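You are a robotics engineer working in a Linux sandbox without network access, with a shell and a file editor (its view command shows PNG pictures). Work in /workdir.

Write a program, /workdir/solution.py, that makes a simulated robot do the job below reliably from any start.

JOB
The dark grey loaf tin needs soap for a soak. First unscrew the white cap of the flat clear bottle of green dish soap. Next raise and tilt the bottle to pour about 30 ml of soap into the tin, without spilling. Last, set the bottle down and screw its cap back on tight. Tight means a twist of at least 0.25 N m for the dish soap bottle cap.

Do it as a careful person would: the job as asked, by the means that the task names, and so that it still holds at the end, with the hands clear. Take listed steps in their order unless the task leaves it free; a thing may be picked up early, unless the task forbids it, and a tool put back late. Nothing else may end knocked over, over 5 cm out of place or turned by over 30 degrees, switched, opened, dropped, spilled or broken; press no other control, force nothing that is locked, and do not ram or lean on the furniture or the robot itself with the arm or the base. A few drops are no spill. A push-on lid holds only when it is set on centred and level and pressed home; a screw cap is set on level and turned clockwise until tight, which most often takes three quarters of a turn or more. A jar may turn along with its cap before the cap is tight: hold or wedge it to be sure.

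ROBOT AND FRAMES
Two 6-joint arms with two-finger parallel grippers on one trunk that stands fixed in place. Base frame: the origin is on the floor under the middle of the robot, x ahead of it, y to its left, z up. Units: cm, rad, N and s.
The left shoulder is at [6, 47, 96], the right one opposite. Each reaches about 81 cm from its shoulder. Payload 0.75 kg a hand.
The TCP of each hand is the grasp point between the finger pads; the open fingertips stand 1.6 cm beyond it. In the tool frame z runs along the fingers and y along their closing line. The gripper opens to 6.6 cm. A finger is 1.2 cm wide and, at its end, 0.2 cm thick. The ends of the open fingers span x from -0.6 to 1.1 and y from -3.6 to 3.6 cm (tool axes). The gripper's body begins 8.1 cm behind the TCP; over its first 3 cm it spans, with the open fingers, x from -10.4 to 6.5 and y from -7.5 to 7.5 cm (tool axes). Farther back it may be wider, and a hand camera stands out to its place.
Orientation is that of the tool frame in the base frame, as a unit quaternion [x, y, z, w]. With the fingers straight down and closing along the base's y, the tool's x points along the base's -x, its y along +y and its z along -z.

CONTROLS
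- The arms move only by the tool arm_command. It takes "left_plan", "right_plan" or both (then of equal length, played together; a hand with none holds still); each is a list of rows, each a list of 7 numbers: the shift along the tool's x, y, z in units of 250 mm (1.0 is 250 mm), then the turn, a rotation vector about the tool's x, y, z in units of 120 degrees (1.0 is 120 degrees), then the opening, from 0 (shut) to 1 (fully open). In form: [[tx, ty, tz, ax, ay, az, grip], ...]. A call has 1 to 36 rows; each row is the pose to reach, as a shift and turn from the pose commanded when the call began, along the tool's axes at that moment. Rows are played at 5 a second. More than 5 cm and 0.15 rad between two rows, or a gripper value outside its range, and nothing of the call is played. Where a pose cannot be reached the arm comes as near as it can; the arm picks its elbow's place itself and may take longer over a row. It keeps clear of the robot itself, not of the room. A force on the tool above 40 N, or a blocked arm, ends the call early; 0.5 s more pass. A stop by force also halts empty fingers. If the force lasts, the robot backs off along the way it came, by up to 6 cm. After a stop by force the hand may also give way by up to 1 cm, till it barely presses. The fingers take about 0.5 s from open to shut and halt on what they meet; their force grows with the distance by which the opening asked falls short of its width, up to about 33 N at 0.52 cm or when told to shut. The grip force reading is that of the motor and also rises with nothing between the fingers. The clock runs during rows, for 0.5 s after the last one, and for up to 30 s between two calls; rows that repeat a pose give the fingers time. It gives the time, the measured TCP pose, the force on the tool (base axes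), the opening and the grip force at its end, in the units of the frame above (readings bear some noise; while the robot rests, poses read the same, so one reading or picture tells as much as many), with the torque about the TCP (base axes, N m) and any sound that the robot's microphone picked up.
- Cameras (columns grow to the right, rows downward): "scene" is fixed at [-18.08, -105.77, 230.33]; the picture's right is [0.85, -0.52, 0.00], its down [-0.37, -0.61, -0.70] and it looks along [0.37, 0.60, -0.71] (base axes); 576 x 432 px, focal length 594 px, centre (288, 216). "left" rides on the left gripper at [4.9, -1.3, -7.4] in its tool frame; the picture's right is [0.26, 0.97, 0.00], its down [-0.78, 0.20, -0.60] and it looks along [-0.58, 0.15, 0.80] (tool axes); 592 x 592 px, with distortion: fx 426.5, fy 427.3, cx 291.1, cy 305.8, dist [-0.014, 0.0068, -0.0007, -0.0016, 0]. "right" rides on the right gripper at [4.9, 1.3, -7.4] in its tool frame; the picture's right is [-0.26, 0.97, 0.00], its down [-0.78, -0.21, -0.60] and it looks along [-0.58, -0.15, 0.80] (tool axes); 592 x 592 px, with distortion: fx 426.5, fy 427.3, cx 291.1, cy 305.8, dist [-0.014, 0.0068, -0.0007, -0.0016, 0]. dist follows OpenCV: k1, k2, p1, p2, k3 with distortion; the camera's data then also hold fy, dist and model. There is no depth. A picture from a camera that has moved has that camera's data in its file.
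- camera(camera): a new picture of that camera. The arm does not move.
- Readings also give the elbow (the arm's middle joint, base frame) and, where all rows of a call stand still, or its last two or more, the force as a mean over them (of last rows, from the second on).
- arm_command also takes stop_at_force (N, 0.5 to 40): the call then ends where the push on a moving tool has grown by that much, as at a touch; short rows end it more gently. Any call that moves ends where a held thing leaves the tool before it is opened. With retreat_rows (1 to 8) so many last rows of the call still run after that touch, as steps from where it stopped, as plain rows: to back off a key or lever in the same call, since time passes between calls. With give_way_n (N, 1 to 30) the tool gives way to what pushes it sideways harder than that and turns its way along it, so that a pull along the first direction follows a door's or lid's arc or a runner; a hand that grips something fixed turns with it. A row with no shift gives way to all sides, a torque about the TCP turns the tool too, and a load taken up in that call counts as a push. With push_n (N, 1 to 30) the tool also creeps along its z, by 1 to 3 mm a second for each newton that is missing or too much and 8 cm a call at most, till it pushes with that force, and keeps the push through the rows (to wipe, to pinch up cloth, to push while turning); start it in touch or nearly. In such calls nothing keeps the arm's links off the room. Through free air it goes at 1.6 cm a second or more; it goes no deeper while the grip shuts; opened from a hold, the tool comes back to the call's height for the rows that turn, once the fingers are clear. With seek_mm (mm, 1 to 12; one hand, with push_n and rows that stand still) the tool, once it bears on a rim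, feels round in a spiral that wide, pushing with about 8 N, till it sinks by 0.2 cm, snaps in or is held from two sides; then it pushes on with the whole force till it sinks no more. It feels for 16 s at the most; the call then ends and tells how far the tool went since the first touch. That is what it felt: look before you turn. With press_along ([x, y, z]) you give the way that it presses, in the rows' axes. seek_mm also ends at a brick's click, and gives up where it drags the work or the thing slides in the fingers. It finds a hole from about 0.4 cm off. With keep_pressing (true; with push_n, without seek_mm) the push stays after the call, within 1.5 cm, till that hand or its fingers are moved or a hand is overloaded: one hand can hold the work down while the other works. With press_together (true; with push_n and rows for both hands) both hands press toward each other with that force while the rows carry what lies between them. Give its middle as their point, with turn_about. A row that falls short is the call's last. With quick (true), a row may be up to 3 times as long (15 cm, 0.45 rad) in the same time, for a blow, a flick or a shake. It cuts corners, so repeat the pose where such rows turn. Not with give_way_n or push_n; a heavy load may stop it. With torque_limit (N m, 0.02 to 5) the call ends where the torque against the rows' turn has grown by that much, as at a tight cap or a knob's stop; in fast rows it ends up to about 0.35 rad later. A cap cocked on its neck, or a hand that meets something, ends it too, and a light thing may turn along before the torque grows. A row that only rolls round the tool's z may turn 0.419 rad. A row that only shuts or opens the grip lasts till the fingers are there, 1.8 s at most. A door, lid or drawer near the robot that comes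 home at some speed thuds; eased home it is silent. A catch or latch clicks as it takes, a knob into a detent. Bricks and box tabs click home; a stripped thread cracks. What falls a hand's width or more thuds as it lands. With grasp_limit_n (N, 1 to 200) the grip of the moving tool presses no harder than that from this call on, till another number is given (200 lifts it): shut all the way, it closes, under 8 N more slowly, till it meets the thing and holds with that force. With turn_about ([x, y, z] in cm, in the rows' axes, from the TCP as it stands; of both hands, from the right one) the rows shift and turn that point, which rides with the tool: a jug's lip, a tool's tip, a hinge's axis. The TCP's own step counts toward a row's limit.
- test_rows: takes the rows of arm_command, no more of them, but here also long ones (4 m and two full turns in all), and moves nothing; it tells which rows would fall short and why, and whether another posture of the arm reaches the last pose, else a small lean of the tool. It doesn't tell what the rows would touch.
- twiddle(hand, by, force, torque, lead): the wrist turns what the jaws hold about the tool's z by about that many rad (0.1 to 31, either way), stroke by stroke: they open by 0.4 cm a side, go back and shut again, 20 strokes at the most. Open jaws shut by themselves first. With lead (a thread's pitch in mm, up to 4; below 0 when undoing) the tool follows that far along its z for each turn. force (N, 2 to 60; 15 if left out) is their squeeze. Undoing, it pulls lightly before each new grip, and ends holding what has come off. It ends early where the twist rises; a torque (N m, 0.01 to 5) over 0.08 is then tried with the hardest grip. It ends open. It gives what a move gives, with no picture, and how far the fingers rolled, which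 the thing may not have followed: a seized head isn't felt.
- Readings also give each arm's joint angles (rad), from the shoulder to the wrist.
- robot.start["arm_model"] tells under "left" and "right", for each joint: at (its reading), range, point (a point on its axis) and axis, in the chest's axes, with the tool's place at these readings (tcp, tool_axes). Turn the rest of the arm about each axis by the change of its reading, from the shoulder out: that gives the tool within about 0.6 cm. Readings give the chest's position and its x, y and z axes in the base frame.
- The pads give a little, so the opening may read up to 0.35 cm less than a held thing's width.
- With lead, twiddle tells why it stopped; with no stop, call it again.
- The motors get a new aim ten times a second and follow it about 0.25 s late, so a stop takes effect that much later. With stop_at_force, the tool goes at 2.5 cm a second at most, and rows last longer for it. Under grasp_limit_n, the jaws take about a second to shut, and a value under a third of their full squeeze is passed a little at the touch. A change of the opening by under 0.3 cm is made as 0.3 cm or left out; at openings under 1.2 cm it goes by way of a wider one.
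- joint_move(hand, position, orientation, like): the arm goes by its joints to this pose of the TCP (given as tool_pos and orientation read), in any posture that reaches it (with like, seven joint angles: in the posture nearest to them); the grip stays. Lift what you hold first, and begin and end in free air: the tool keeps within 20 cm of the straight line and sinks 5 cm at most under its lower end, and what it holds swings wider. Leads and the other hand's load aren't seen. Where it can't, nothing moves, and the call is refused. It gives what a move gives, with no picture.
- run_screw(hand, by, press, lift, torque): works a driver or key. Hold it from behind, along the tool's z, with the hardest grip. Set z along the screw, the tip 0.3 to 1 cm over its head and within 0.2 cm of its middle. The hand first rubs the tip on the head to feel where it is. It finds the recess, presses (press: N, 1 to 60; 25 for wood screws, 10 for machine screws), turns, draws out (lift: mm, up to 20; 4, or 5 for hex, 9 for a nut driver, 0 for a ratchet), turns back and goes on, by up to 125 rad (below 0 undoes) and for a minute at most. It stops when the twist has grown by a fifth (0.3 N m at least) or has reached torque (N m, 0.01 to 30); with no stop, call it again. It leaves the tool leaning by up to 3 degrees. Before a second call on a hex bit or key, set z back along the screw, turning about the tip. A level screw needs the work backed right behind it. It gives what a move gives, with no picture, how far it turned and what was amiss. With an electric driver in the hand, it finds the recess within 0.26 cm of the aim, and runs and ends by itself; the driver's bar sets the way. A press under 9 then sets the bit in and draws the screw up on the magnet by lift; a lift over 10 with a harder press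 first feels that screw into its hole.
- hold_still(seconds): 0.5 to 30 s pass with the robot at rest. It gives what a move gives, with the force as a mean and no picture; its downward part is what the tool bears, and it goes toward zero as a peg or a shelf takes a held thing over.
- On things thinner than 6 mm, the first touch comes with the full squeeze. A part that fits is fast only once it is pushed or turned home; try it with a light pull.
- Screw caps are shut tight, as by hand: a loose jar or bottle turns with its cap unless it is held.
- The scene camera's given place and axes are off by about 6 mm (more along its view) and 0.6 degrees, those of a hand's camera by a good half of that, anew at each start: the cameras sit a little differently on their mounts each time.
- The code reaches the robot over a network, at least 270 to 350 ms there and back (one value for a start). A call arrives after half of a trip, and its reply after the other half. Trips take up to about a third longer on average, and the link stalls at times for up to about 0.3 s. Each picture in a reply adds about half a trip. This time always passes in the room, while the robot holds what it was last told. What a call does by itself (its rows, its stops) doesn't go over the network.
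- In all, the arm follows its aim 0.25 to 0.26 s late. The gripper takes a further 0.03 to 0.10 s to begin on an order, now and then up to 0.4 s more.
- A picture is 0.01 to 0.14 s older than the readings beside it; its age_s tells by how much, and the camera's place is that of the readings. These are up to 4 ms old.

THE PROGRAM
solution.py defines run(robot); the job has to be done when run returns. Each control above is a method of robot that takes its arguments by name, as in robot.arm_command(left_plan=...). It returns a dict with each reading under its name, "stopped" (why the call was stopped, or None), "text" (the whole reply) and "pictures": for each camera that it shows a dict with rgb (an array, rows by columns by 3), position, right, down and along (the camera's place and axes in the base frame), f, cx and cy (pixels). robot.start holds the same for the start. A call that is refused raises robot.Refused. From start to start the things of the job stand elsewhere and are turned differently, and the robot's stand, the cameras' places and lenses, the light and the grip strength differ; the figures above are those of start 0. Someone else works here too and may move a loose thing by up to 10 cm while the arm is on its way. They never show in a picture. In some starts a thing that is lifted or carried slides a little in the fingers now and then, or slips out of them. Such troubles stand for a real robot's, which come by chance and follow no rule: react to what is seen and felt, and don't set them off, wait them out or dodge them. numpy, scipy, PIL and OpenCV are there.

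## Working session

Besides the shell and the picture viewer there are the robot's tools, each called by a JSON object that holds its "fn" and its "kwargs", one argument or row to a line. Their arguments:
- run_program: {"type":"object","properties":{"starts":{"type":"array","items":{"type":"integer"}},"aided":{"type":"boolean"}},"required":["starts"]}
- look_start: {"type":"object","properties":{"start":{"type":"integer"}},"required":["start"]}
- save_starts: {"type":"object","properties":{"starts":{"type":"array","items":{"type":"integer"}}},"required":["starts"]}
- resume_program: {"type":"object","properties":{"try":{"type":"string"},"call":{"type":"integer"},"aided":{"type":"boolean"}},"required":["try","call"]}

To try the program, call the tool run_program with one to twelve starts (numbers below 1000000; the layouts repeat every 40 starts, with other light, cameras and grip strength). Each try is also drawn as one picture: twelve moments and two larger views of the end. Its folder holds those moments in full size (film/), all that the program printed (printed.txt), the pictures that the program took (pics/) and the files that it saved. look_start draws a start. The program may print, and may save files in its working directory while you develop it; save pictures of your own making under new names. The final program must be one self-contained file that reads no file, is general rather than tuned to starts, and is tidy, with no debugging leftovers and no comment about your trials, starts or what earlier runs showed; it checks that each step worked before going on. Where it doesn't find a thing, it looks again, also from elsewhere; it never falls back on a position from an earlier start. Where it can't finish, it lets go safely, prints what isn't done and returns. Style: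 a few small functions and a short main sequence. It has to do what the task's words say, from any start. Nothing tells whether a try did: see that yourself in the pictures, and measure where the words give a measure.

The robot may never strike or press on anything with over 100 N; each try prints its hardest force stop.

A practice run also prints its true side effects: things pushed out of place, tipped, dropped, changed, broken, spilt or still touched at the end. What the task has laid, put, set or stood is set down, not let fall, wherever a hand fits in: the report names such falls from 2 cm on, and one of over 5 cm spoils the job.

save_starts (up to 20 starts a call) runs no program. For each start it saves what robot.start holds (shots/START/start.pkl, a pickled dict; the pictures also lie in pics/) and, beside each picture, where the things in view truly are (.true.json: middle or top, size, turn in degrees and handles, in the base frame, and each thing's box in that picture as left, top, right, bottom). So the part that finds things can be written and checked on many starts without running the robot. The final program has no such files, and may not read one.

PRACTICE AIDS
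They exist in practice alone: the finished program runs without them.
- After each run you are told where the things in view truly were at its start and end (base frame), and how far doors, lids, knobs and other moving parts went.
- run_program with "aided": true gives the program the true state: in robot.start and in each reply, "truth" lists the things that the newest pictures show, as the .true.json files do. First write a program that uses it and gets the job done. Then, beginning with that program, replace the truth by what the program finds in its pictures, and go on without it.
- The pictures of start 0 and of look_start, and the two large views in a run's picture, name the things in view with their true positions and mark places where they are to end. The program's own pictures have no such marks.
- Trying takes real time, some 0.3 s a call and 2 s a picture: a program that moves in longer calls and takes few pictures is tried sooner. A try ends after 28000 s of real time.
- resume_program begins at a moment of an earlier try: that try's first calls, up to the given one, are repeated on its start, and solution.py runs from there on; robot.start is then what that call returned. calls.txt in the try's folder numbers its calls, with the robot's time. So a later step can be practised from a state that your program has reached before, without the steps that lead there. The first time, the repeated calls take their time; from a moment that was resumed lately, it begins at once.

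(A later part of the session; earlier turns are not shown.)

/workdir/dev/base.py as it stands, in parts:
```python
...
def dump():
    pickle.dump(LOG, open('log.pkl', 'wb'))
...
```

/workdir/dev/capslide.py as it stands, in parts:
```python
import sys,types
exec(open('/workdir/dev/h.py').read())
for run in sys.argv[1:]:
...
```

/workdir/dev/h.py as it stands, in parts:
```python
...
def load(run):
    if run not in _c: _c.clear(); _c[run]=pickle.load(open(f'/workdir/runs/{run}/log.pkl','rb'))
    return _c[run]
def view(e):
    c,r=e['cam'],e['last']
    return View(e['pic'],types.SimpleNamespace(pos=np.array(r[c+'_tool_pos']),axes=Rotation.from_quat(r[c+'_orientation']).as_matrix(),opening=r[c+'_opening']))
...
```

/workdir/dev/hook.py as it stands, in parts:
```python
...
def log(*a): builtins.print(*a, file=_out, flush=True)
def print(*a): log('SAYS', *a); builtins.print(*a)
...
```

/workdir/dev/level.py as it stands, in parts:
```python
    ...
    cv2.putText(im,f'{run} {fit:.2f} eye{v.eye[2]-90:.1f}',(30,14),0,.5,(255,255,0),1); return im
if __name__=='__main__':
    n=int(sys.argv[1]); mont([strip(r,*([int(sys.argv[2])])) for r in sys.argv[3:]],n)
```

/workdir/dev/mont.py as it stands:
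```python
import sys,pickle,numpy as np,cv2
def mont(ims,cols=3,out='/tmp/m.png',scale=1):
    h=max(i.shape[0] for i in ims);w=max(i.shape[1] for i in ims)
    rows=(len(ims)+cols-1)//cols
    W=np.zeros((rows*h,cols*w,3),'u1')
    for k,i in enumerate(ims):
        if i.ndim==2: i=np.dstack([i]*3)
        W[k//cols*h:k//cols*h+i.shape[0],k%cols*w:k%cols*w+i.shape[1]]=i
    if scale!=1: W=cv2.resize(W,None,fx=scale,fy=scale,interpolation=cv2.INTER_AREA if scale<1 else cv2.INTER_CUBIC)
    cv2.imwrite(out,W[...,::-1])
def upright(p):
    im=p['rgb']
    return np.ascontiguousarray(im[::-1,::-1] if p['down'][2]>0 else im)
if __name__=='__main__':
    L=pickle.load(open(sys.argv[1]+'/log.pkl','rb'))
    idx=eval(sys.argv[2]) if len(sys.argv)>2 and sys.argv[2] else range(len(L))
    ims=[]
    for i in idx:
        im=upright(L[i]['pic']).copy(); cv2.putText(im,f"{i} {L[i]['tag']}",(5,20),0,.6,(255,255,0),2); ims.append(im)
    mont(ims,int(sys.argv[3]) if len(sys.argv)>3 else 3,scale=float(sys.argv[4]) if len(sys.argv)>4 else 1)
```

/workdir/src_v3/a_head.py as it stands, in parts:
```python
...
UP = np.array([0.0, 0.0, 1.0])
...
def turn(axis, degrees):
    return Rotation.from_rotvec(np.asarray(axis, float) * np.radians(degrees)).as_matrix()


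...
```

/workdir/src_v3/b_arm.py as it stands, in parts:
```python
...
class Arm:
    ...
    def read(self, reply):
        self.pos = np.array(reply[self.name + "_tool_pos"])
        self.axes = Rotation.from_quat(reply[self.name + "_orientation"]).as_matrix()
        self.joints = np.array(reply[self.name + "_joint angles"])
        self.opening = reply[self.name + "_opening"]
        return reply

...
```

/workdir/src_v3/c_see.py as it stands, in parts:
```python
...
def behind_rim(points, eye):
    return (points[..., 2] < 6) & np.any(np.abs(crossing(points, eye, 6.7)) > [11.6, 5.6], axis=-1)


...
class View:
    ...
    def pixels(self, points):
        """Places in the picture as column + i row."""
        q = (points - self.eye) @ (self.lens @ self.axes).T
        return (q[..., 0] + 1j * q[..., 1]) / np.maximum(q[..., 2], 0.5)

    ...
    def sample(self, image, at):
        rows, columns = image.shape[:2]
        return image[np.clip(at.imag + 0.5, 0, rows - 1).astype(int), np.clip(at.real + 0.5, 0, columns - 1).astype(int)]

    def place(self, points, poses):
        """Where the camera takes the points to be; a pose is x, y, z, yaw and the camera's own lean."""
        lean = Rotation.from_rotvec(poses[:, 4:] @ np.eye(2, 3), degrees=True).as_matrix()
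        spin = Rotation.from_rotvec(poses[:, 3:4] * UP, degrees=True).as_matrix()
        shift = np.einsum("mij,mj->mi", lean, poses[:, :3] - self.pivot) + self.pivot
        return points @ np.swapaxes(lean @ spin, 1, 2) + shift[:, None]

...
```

View /tmp/m.png

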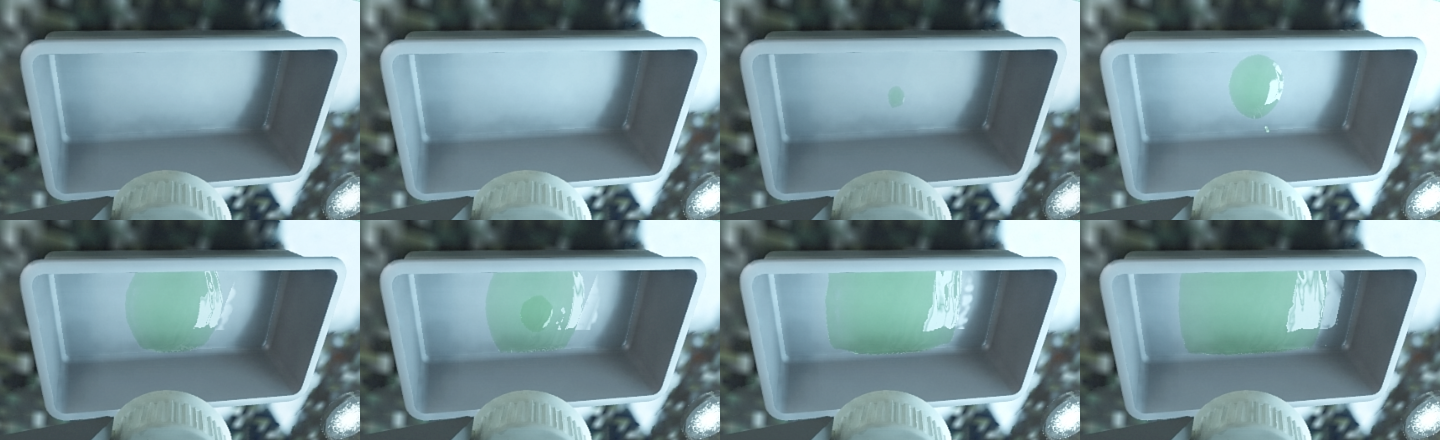

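```bash
cd /workdir && cat > dev/floor.py <<'E'
exec(open('/workdir/dev/h.py').read())
import os
G=np.mgrid[-12.5:12.5:0.1,-6.5:6.5:0.1,0.4:1].reshape(3,-1).T
def seq(run):
    f=f'/tmp/floor_{run}.pkl'
    if os.path.exists(f): return pickle.load(open(f,'rb'))
    L=load(run); k=[i for i,e in enumerate(L) if e['cam']=='left' and (e['tag'].startswith(('trickle','pour')) or e['tag']=='')]
    first=k[0]-1 if L[k[0]]['tag'] else 0
    tin=[f for f in L[first]['fits'] if f[0]=='TIN'][-1][1]
    out=(tin,[L[i] for i in range(first,k[-1]+1)]); pickle.dump(out,open(f,'wb')); return out
def rect(e,tin):
    v=view(e); at=v.pixels(v.place(G,tin[None])[0]).reshape(250,130).T
    im=cv2.remap(v.rgb,at.real.astype('f4'),at.imag.astype('f4'),cv2.INTER_LINEAR)
    return im
if __name__=='__main__':
    ims=[]
    for run in sys.argv[1:]:
        tin,S=seq(run); a,b=rect(S[0],tin),rect(S[-1],tin)
        b8=(255*(b/255)**.7).astype('u1').copy(); cv2.rectangle(b8,(20,20),(230,110),(255,0,255),1); cv2.putText(b8,run[-7:],(2,12),0,.45,(255,255,0),1)
        ims+=[b8,np.clip(128+250*np.log((b+10)/(a+10)),0,255).astype('u1')]
    mont(ims,6)
E
python dev/floor.py 023_start18 020_start{18,2,9,13,17,25,30,31,37,39}
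```

```text
(no output)
```

View /tmp/m.png

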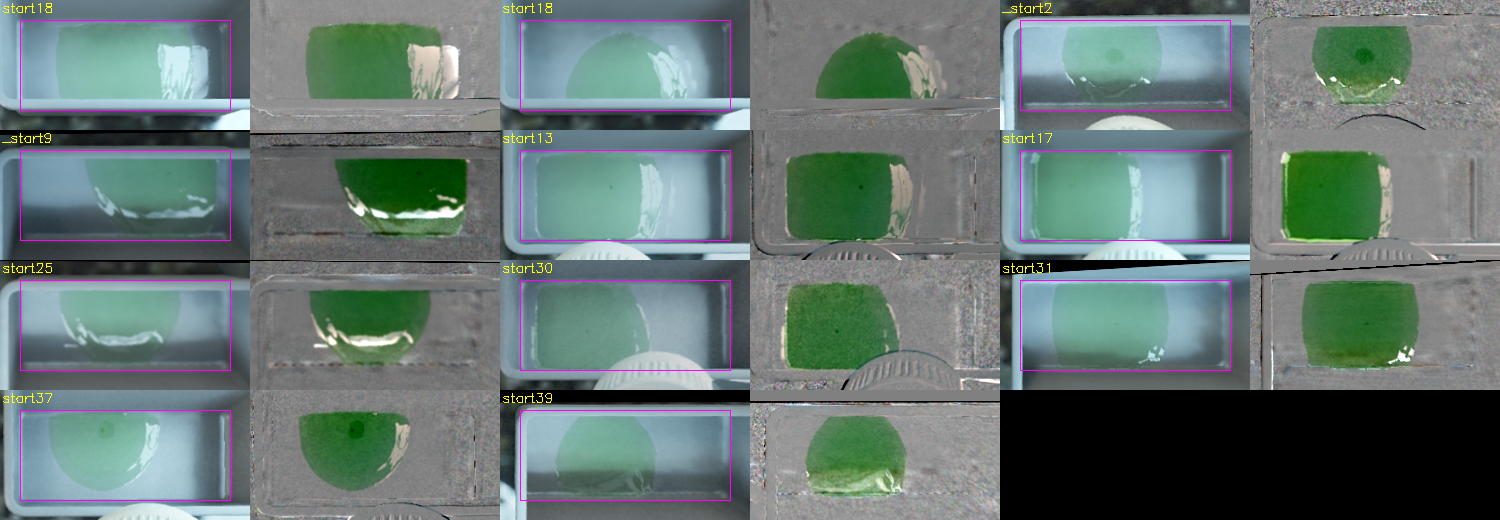

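```bash
cd /workdir && cat > /tmp/x.py <<'E'
import sys; sys.argv=['x']; __name__='x'
exec(open('/workdir/dev/floor.py').read())
tin,S=seq('020_start18'); a=rect(S[0],tin); ims=[]
e=load('021_start18')[-1]
for b in (rect(S[-3],tin),rect(S[-2],tin),rect(S[-1],tin),rect(e,tin)): ims.append(np.clip(128+250*np.log((b+10)/(a+10)),0,255).astype('u1'))
tin,S=seq('023_start18'); a=rect(S[0],tin)
for e in S[-8:]: ims.append(np.clip(128+250*np.log((rect(e,tin)+10)/(a+10)),0,255).astype('u1'))
mont(ims,4,scale=1.5)
E
python /tmp/x.py
```

```text
(no output)
```

View /tmp/m.png

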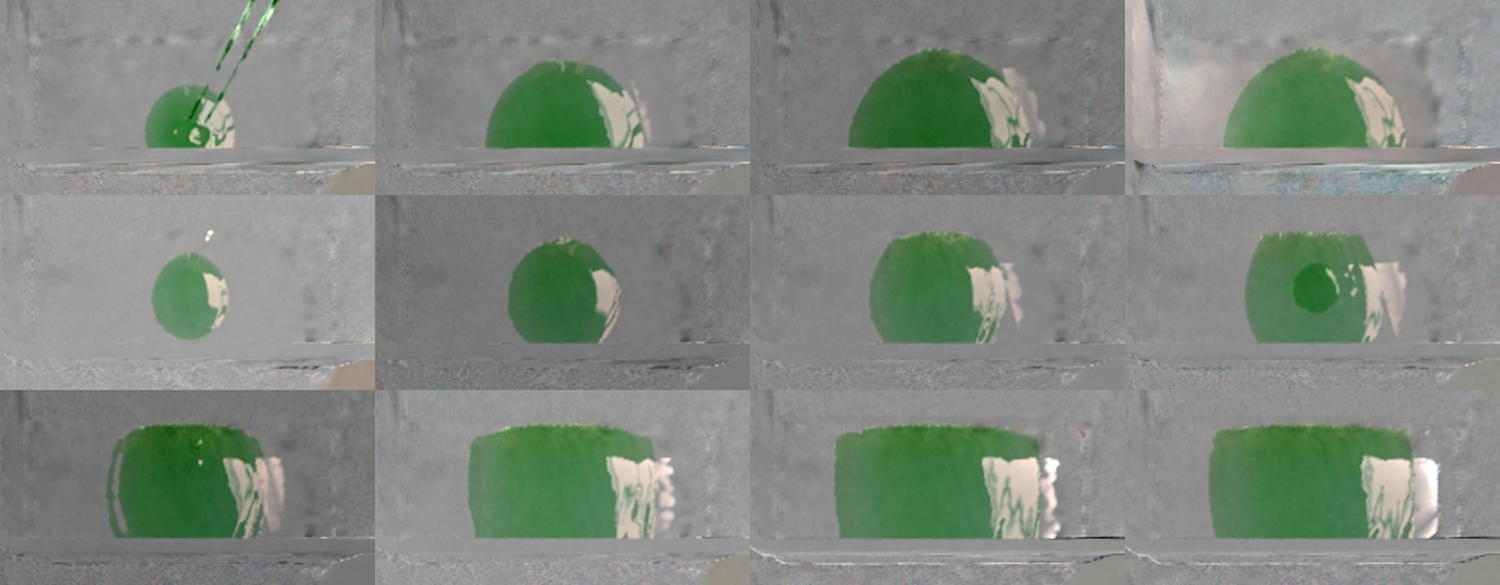

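```bash
cd /workdir && cat > dev/t10.py <<'E'
import sys; runs=sys.argv[1:]; __name__='x'
exec(open('/workdir/dev/floor.py').read())
FLOOR = np.mgrid[-10.4:10.5:0.2, -4.4:4.5:0.2, 0.4:1][..., 0].T
def floor_colour(view, tin):
    at = view.pixels(view.place(FLOOR.reshape(-1, 3), tin[None])).reshape(FLOOR.shape[:2])
    shown = view.sample(view.free, at) & ~behind_rim(FLOOR, turn(UP, -tin[3]) @ (view.eye - tin[:3]))
    return np.where(shown[..., None], np.log(view.sample(cv2.GaussianBlur(view.rgb, (0, 0), 1), at) + 10), np.nan)
def puddle(change, glare=True):
    green = ndimage.binary_opening(change @ [-0.5, 1, -0.5] > 0.06, iterations=2)
    light = change[..., 0] - np.nanmedian(change[..., 0][~green])
    wet = ndimage.binary_dilation(green, iterations=6, mask=(change @ [-0.5, 1, -0.5] > 0.06) | (light > 0.2)) if glare else green
    hull = np.zeros(wet.shape, np.uint8)
    if wet.any():
        cv2.fillConvexPoly(hull, cv2.convexHull(cv2.findNonZero(wet.astype(np.uint8))), 1)
    nearest = ndimage.distance_transform_edt(np.isnan(light), return_distances=False, return_indices=True)
    puddle.m = hull[tuple(nearest)]
    return 0.04 * puddle.m.sum()
ims=[]
for run in runs:
    tin,S=seq(run); dry=floor_colour(view(S[0]),tin); o=[]
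    for e in S[1:]:
        c=floor_colour(view(e),tin)-dry; a0=puddle(c,False); o.append(round(puddle(c)))
    print(run,o[-9:],'max before',max(o[:8]),'noglare',round(a0))
    im=cv2.resize(np.clip(128+250*np.nan_to_num(c,nan=-1),0,255).astype('u1'),None,fx=3,fy=3,interpolation=0)
    cv2.drawContours(im,cv2.findContours(cv2.resize(puddle.m,None,fx=3,fy=3,interpolation=0),0,1)[0],-1,(255,0,255),1); ims.append(np.pad(im,((3,3),(3,3),(0,0))))
mont(ims,4)
E
python dev/t10.py 023_start18 020_start{18,2,9,13,17,25,30,31,37,39}
python - <<'E'
import glob,pickle,numpy as np
for d in sorted(glob.glob('runs/0[12][089]_*')+glob.glob('runs/00[89]_*')):
    try: L=pickle.load(open(d+'/log.pkl','rb'))
    except: continue
    prev={}
    for i,e in enumerate(L):
        for t in e.get('r',{}).get('truth',[]):
            c=np.array(t['centre']); n=t['name']
            if n in prev and np.linalg.norm(c-prev[n])>1.5 and 'cap' not in n and (n!='dish soap bottle' or i<6 and c[0]>44): print(d[5:],i,e['tag'][:30],n,prev[n],c)
            prev[n]=c
E
```

```text
023_start18 [2, 23, 48, 67, 70, 83, 100, 108, 109] max before 23 noglare 103
020_start18 [0, 0, 0, 0, 0, 3, 27, 55, 71] max before 0 noglare 65
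020_start2 [0, 0, 0, 10, 39, 38, 47, 74, 75] max before 0 noglare 74
020_start9 [53, 53, 53, 53, 53, 54, 55, 85, 104] max before 0 noglare 102
020_start13 [0, 0, 0, 7, 33, 34, 60, 87, 104] max before 0 noglare 101
020_start17 [64, 64, 64, 63, 63, 65, 73, 90, 95] max before 0 noglare 92
020_start25 [0, 0, 0, 6, 36, 35, 35, 66, 90] max before 0 noglare 86
020_start30 [0, 0, 0, 8, 36, 37, 38, 66, 92] max before 0 noglare 90
020_start31 [71, 71, 71, 71, 71, 71, 77, 99, 100] max before 0 noglare 98
020_start37 [0, 0, 0, 0, 0, 11, 41, 68, 72] max before 0 noglare 71
020_start39 [0, 0, 0, 0, 0, 3, 27, 65, 77] max before 0 noglare 77
009_start24 5 look dish soap bottle [ 57.6 -14.1 100.7] [ 53.9 -16.  110.5]
009_start3 5 look dish soap bottle [ 67.7 -16.9 100.7] [ 63.9 -18.5 110.5]
009_start39 5 look dish soap bottle [ 56.1 -20.4 100.7] [ 52.8 -23.4 110.4]
009_start7 5 look dish soap bottle [ 53.5  -7.5 100.7] [ 50.1 -10.2 110.3]
019_start17 1 overview<find_tin<pull_tin loaf tin [67.1 22.  93.5] [61.2 15.7 93.5]
019_start30 2 overview<find_tin<pull_tin loaf tin [52.2 26.8 93.5] [49.8 22.9 93.5]
020_start0 35 overview<find_tin<pull_tin loaf tin [57.4 20.9 93.5] [54.8 17.3 93.5]
020_start0 68 side_view loaf tin [54.8 17.3 93.5] [56.  18.4 93.5]
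020_start17 1 overview<find_tin<pull_tin loaf tin [67.1 22.  93.5] [61.9 21.4 93.5]
020_start17 2 overview<find_tin<pull_tin loaf tin [61.9 21.4 93.5] [60.  19.3 93.5]
020_start17 64 side_view loaf tin [60.  19.3 93.5] [66.3 26.7 93.5]
020_start30 2 overview<find_tin<pull_tin loaf tin [52.2 26.8 93.5] [50.5 24.6 93.5]
020_start30 47 side_view loaf tin [50.5 24.6 93.5] [51.5 26.9 93.5]
```

View /tmp/m.png

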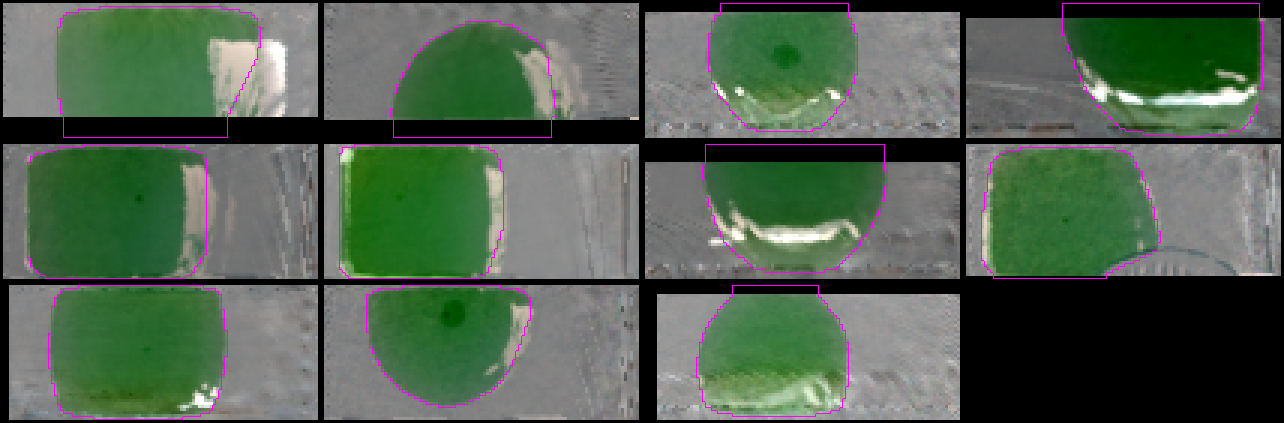

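```bash
cd /workdir && grep -E "drag_tin|FIT TIN" runs/020_start17/out.txt | sed 's/ B\[.*//; s/  */ /g; s/\[ /[/g; s/<pull_tin//; s/<return_tin//' | grep -v "withdraw" | cut -c1-150 | head -48; python - <<'E'
import pickle
for r in ('020_start17','020_start30','020_start37','020_start0'):
    L=pickle.load(open(f'/workdir/runs/{r}/log.pkl','rb')); p=None
    for i,e in enumerate(L):
        for t in e['r']['truth']:
            if t['name']=='loaf tin' and (t['centre'],t['yaw'])!=p: p=(t['centre'],t['yaw']); print(r,i,p)
E
```

```text
 FIT TIN 0.84 [67.42 22.14 89.98 -4.39 -0.13 -1.11] err[0.32 0.14 -0.02] yaw-1
4 17s l go<drag_tin [51.26 25.03 115.33] o6.6 q[0.46 0.64 0.26 -0.01 2.04 -1.21] F[1. -2. 5.] Mz0.05
5 20s l go<drag_tin [54.53 23.61 102.33] o6.6 q[0.45 0.52 0.96 -0.01 1.47 -1.2 ] F[26. -13. 8.] Mz-0.06
6 22s l go<drag_tin [55.42 23.23 96.28] o6.6 q[0.45 0.57 1.08 -0.02 1.31 -1.19] F[4. -2. 7.] Mz-0.01
7 24s l fingers<drag_tin [55.63 23.52 96.13] o0.84 q[0.45 0.57 1.08 -0.02 1.3 -1.2 ] F[12. -6. 10.] Mz-0.01
8 26s l go<glide<drag_tin [50.68 18.02 96.14] o0.75 q[0.59 0.5 1.19 -0.06 1.26 -1.02] F[21. -12. 3.] Mz0.17
9 27s l go<glide<drag_tin [50.15 17.4 96.16] o0.75 q[0.61 0.5 1.19 -0.06 1.26 -1.01] F[5. -2. -4.] Mz0.24
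13 35s l go<drag_tin [46.21 18.57 115.5 ] o6.6 q[0.65 0.54 0.46 -0.08 1.96 -1.03] F[-21. 16. -19.] Mz-0.05
 NOTE drag_tin dragged=[-5.32 -5.99 0. ] 
 FIT TIN 0.81 [62.4 20.62 90.35 -1.66 1.44 -0.66] err[0.5 -0.78 0.35] yaw-2
16 48s l go<drag_tin [47.34 22.67 116.35] o6.6 q[0.55 0.49 0.5 -0.04 1.98 -1.07] F[-23. 13. -20.] Mz0.01
17 50s l go<drag_tin [49.58 21.48 101.63] o6.6 q[0.55 0.41 1.15 -0.04 1.43 -1.06] F[21. -14. 6.] Mz0.0
18 53s l go<drag_tin [50.44 21.1 97.03] o6.6 q[0.54 0.44 1.26 -0.04 1.26 -1.05] F[2. -3. 6.] Mz-0.02
19 54s l go<drag_tin [50.41 21.13 96.45] o6.6 q[0.54 0.44 1.28 -0.04 1.25 -1.05] F[4. -2. 6.] Mz0.03
20 56s l fingers<drag_tin [50.39 21.1 96.32] o0.78 q[0.54 0.45 1.28 -0.04 1.25 -1.06] F[-1. 1. 4.] Mz-0.14
21 57s l go<glide<drag_tin [48.61 18.66 96.61] o0.75 q[0.61 0.43 1.29 -0.06 1.24 -0.96] F[19. -11. 2.] Mz0.22
22 59s l go<glide<drag_tin [48.35 18.46 96.67] o0.75 q[0.62 0.43 1.29 -0.06 1.24 -0.96] F[19. -12. 1.] Mz0.15
26 66s l go<drag_tin [44.67 19.53 115.73] o6.54 q[0.65 0.45 0.6 -0.09 1.94 -0.97] F[-21. 16. -20.] Mz-0.04
 NOTE drag_tin dragged=[-7.56 -8.67 0. ] 
 FIT TIN 0.79 [60.13 18.19 89.83 1.18 1.88 -1.25] err[0.13 -1.11 -0.17] yaw-1
 FIT TIN 0.79 [60.12 18.08 90.07 1.38 2.03 -1.15] err[0.12 -1.22 0.07] yaw-1
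 FIT TIN 0.70 [59.83 18.73 90.18 0.09 0.54 -0.34] err[-0.17 -0.57 0.18] yaw-2
 FIT TIN 0.72 [59.78 18.91 90.24 -0.11 0.29 -0.37] err[-0.22 -0.39 0.24] yaw-2
 FIT TIN 0.78 [59.7 17.9 89.83 1.52 2.31 -1.54] err[-0.3 -1.4 -0.17] yaw-0
260 569s l go<drag_tin [47.95 24.63 118.86] o6.6 q[0.52 0.36 0.65 -0.06 1.83 -0.01] F[-19. 10. -18.] Mz-0.04
261 572s l go<drag_tin [49.23 25.12 115.6 ] o6.6 q[0.49 0.47 0.56 -0.06 1.92 0.52] F[-20. 10. -16.] Mz0.0
262 575s l go<drag_tin [51.84 23.73 100.23] o6.6 q[0.49 0.45 1.14 -0.05 1.41 0.55] F[22. -13. 5.] Mz0.03
263 576s l go<drag_tin [51.52 24.04 101.83] o6.6 q[0.49 0.41 1.15 -0.05 1.4 0.55] F[14. -7. 0.] Mz0.02
264 579s l go<drag_tin [52.51 23.74 95.68] o6.6 q[0.48 0.47 1.26 -0.05 1.23 0.55] F[4. -3. 6.] Mz0.05
265 580s l fingers<drag_tin [52.45 23.84 95.43] o0.96 q[0.48 0.47 1.26 -0.05 1.24 0.55] F[-12. 6. 1.] Mz-0.15
266 583s l go<glide<drag_tin [58.52 30.44 96.58] o0.57 q[0.31 0.57 1.06 -0. 1.31 0.35] F[-23. 4. -2.] Mz-0.16
267 584s l go<glide<drag_tin [58.64 30.65 96.51] o0.57 q[0.3 0.57 1.06 0. 1.31 0.35] F[-14. 1. 3.] Mz-0.31
271 592s l go<drag_tin [54.42 34.05 114.59] o6.57 q[0.26 0.57 0.43 0.01 1.96 0.42] F[-20. 4. -15.] Mz0.07
 NOTE drag_tin dragged=[-1.31 -1.51 0. ] 
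020_start17 0 ([67.1, 22.0, 93.5], -3.0)
020_start17 1 ([61.9, 21.4, 93.5], 0.0)
020_start17 2 ([60.0, 19.3, 93.5], 2.0)
020_start17 64 ([66.3, 26.7, 93.5], 5.0)
020_start30 0 ([52.2, 26.8, 93.5], -175.0)
020_start30 2 ([50.5, 24.6, 93.5], -170.0)
020_start30 47 ([51.5, 26.9, 93.5], -168.0)
020_start37 0 ([52.0, 23.3, 93.5], 169.0)
020_start37 1 ([51.9, 21.9, 93.5], 175.0)
020_start0 0 ([57.4, 20.9, 93.5], 9.0)
020_start0 35 ([54.8, 17.3, 93.5], 8.0)
020_start0 68 ([56.0, 18.4, 93.5], 4.0)
```

```bash
cd /workdir && python - <<'E'
import pickle
m=pickle.load(open('shots/0/start.pkl','rb'))['arm_model']
print(m.keys(), m['left'].keys() if isinstance(m['left'],dict) else type(m['left']))
for h in ('left','right'):
    J=m[h]['joints'] if 'joints' in m[h] else m[h]
    print([j['range'] for j in J])
E
```

```text
dict_keys(['left', 'right']) dict_keys(['at', 'range', 'point', 'axis', 'slides', 'tcp', 'tool_axes'])Traceback (most recent call last):
  File "<stdin>", line 6, in <module>
TypeError: string indices must be integers, not 'str'
```

```bash
cd /workdir && python - <<'E'
import pickle
m=pickle.load(open('shots/0/start.pkl','rb'))['arm_model']
for h in ('left','right'): print(m[h]['range'])
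E
```

```text
[[-3.05433, 3.05433], [-1.81514, 1.22173], [0.0, 0.0], [0.03491, 3.10669], [-3.05433, 3.05433], [-1.8326, 2.19911], [-3.05433, 3.05433]]
[[-3.05433, 3.05433], [-1.81514, 1.22173], [0.0, 0.0], [0.03491, 3.10669], [-3.05433, 3.05433], [-1.8326, 2.19911], [-3.05433, 3.05433]]
```

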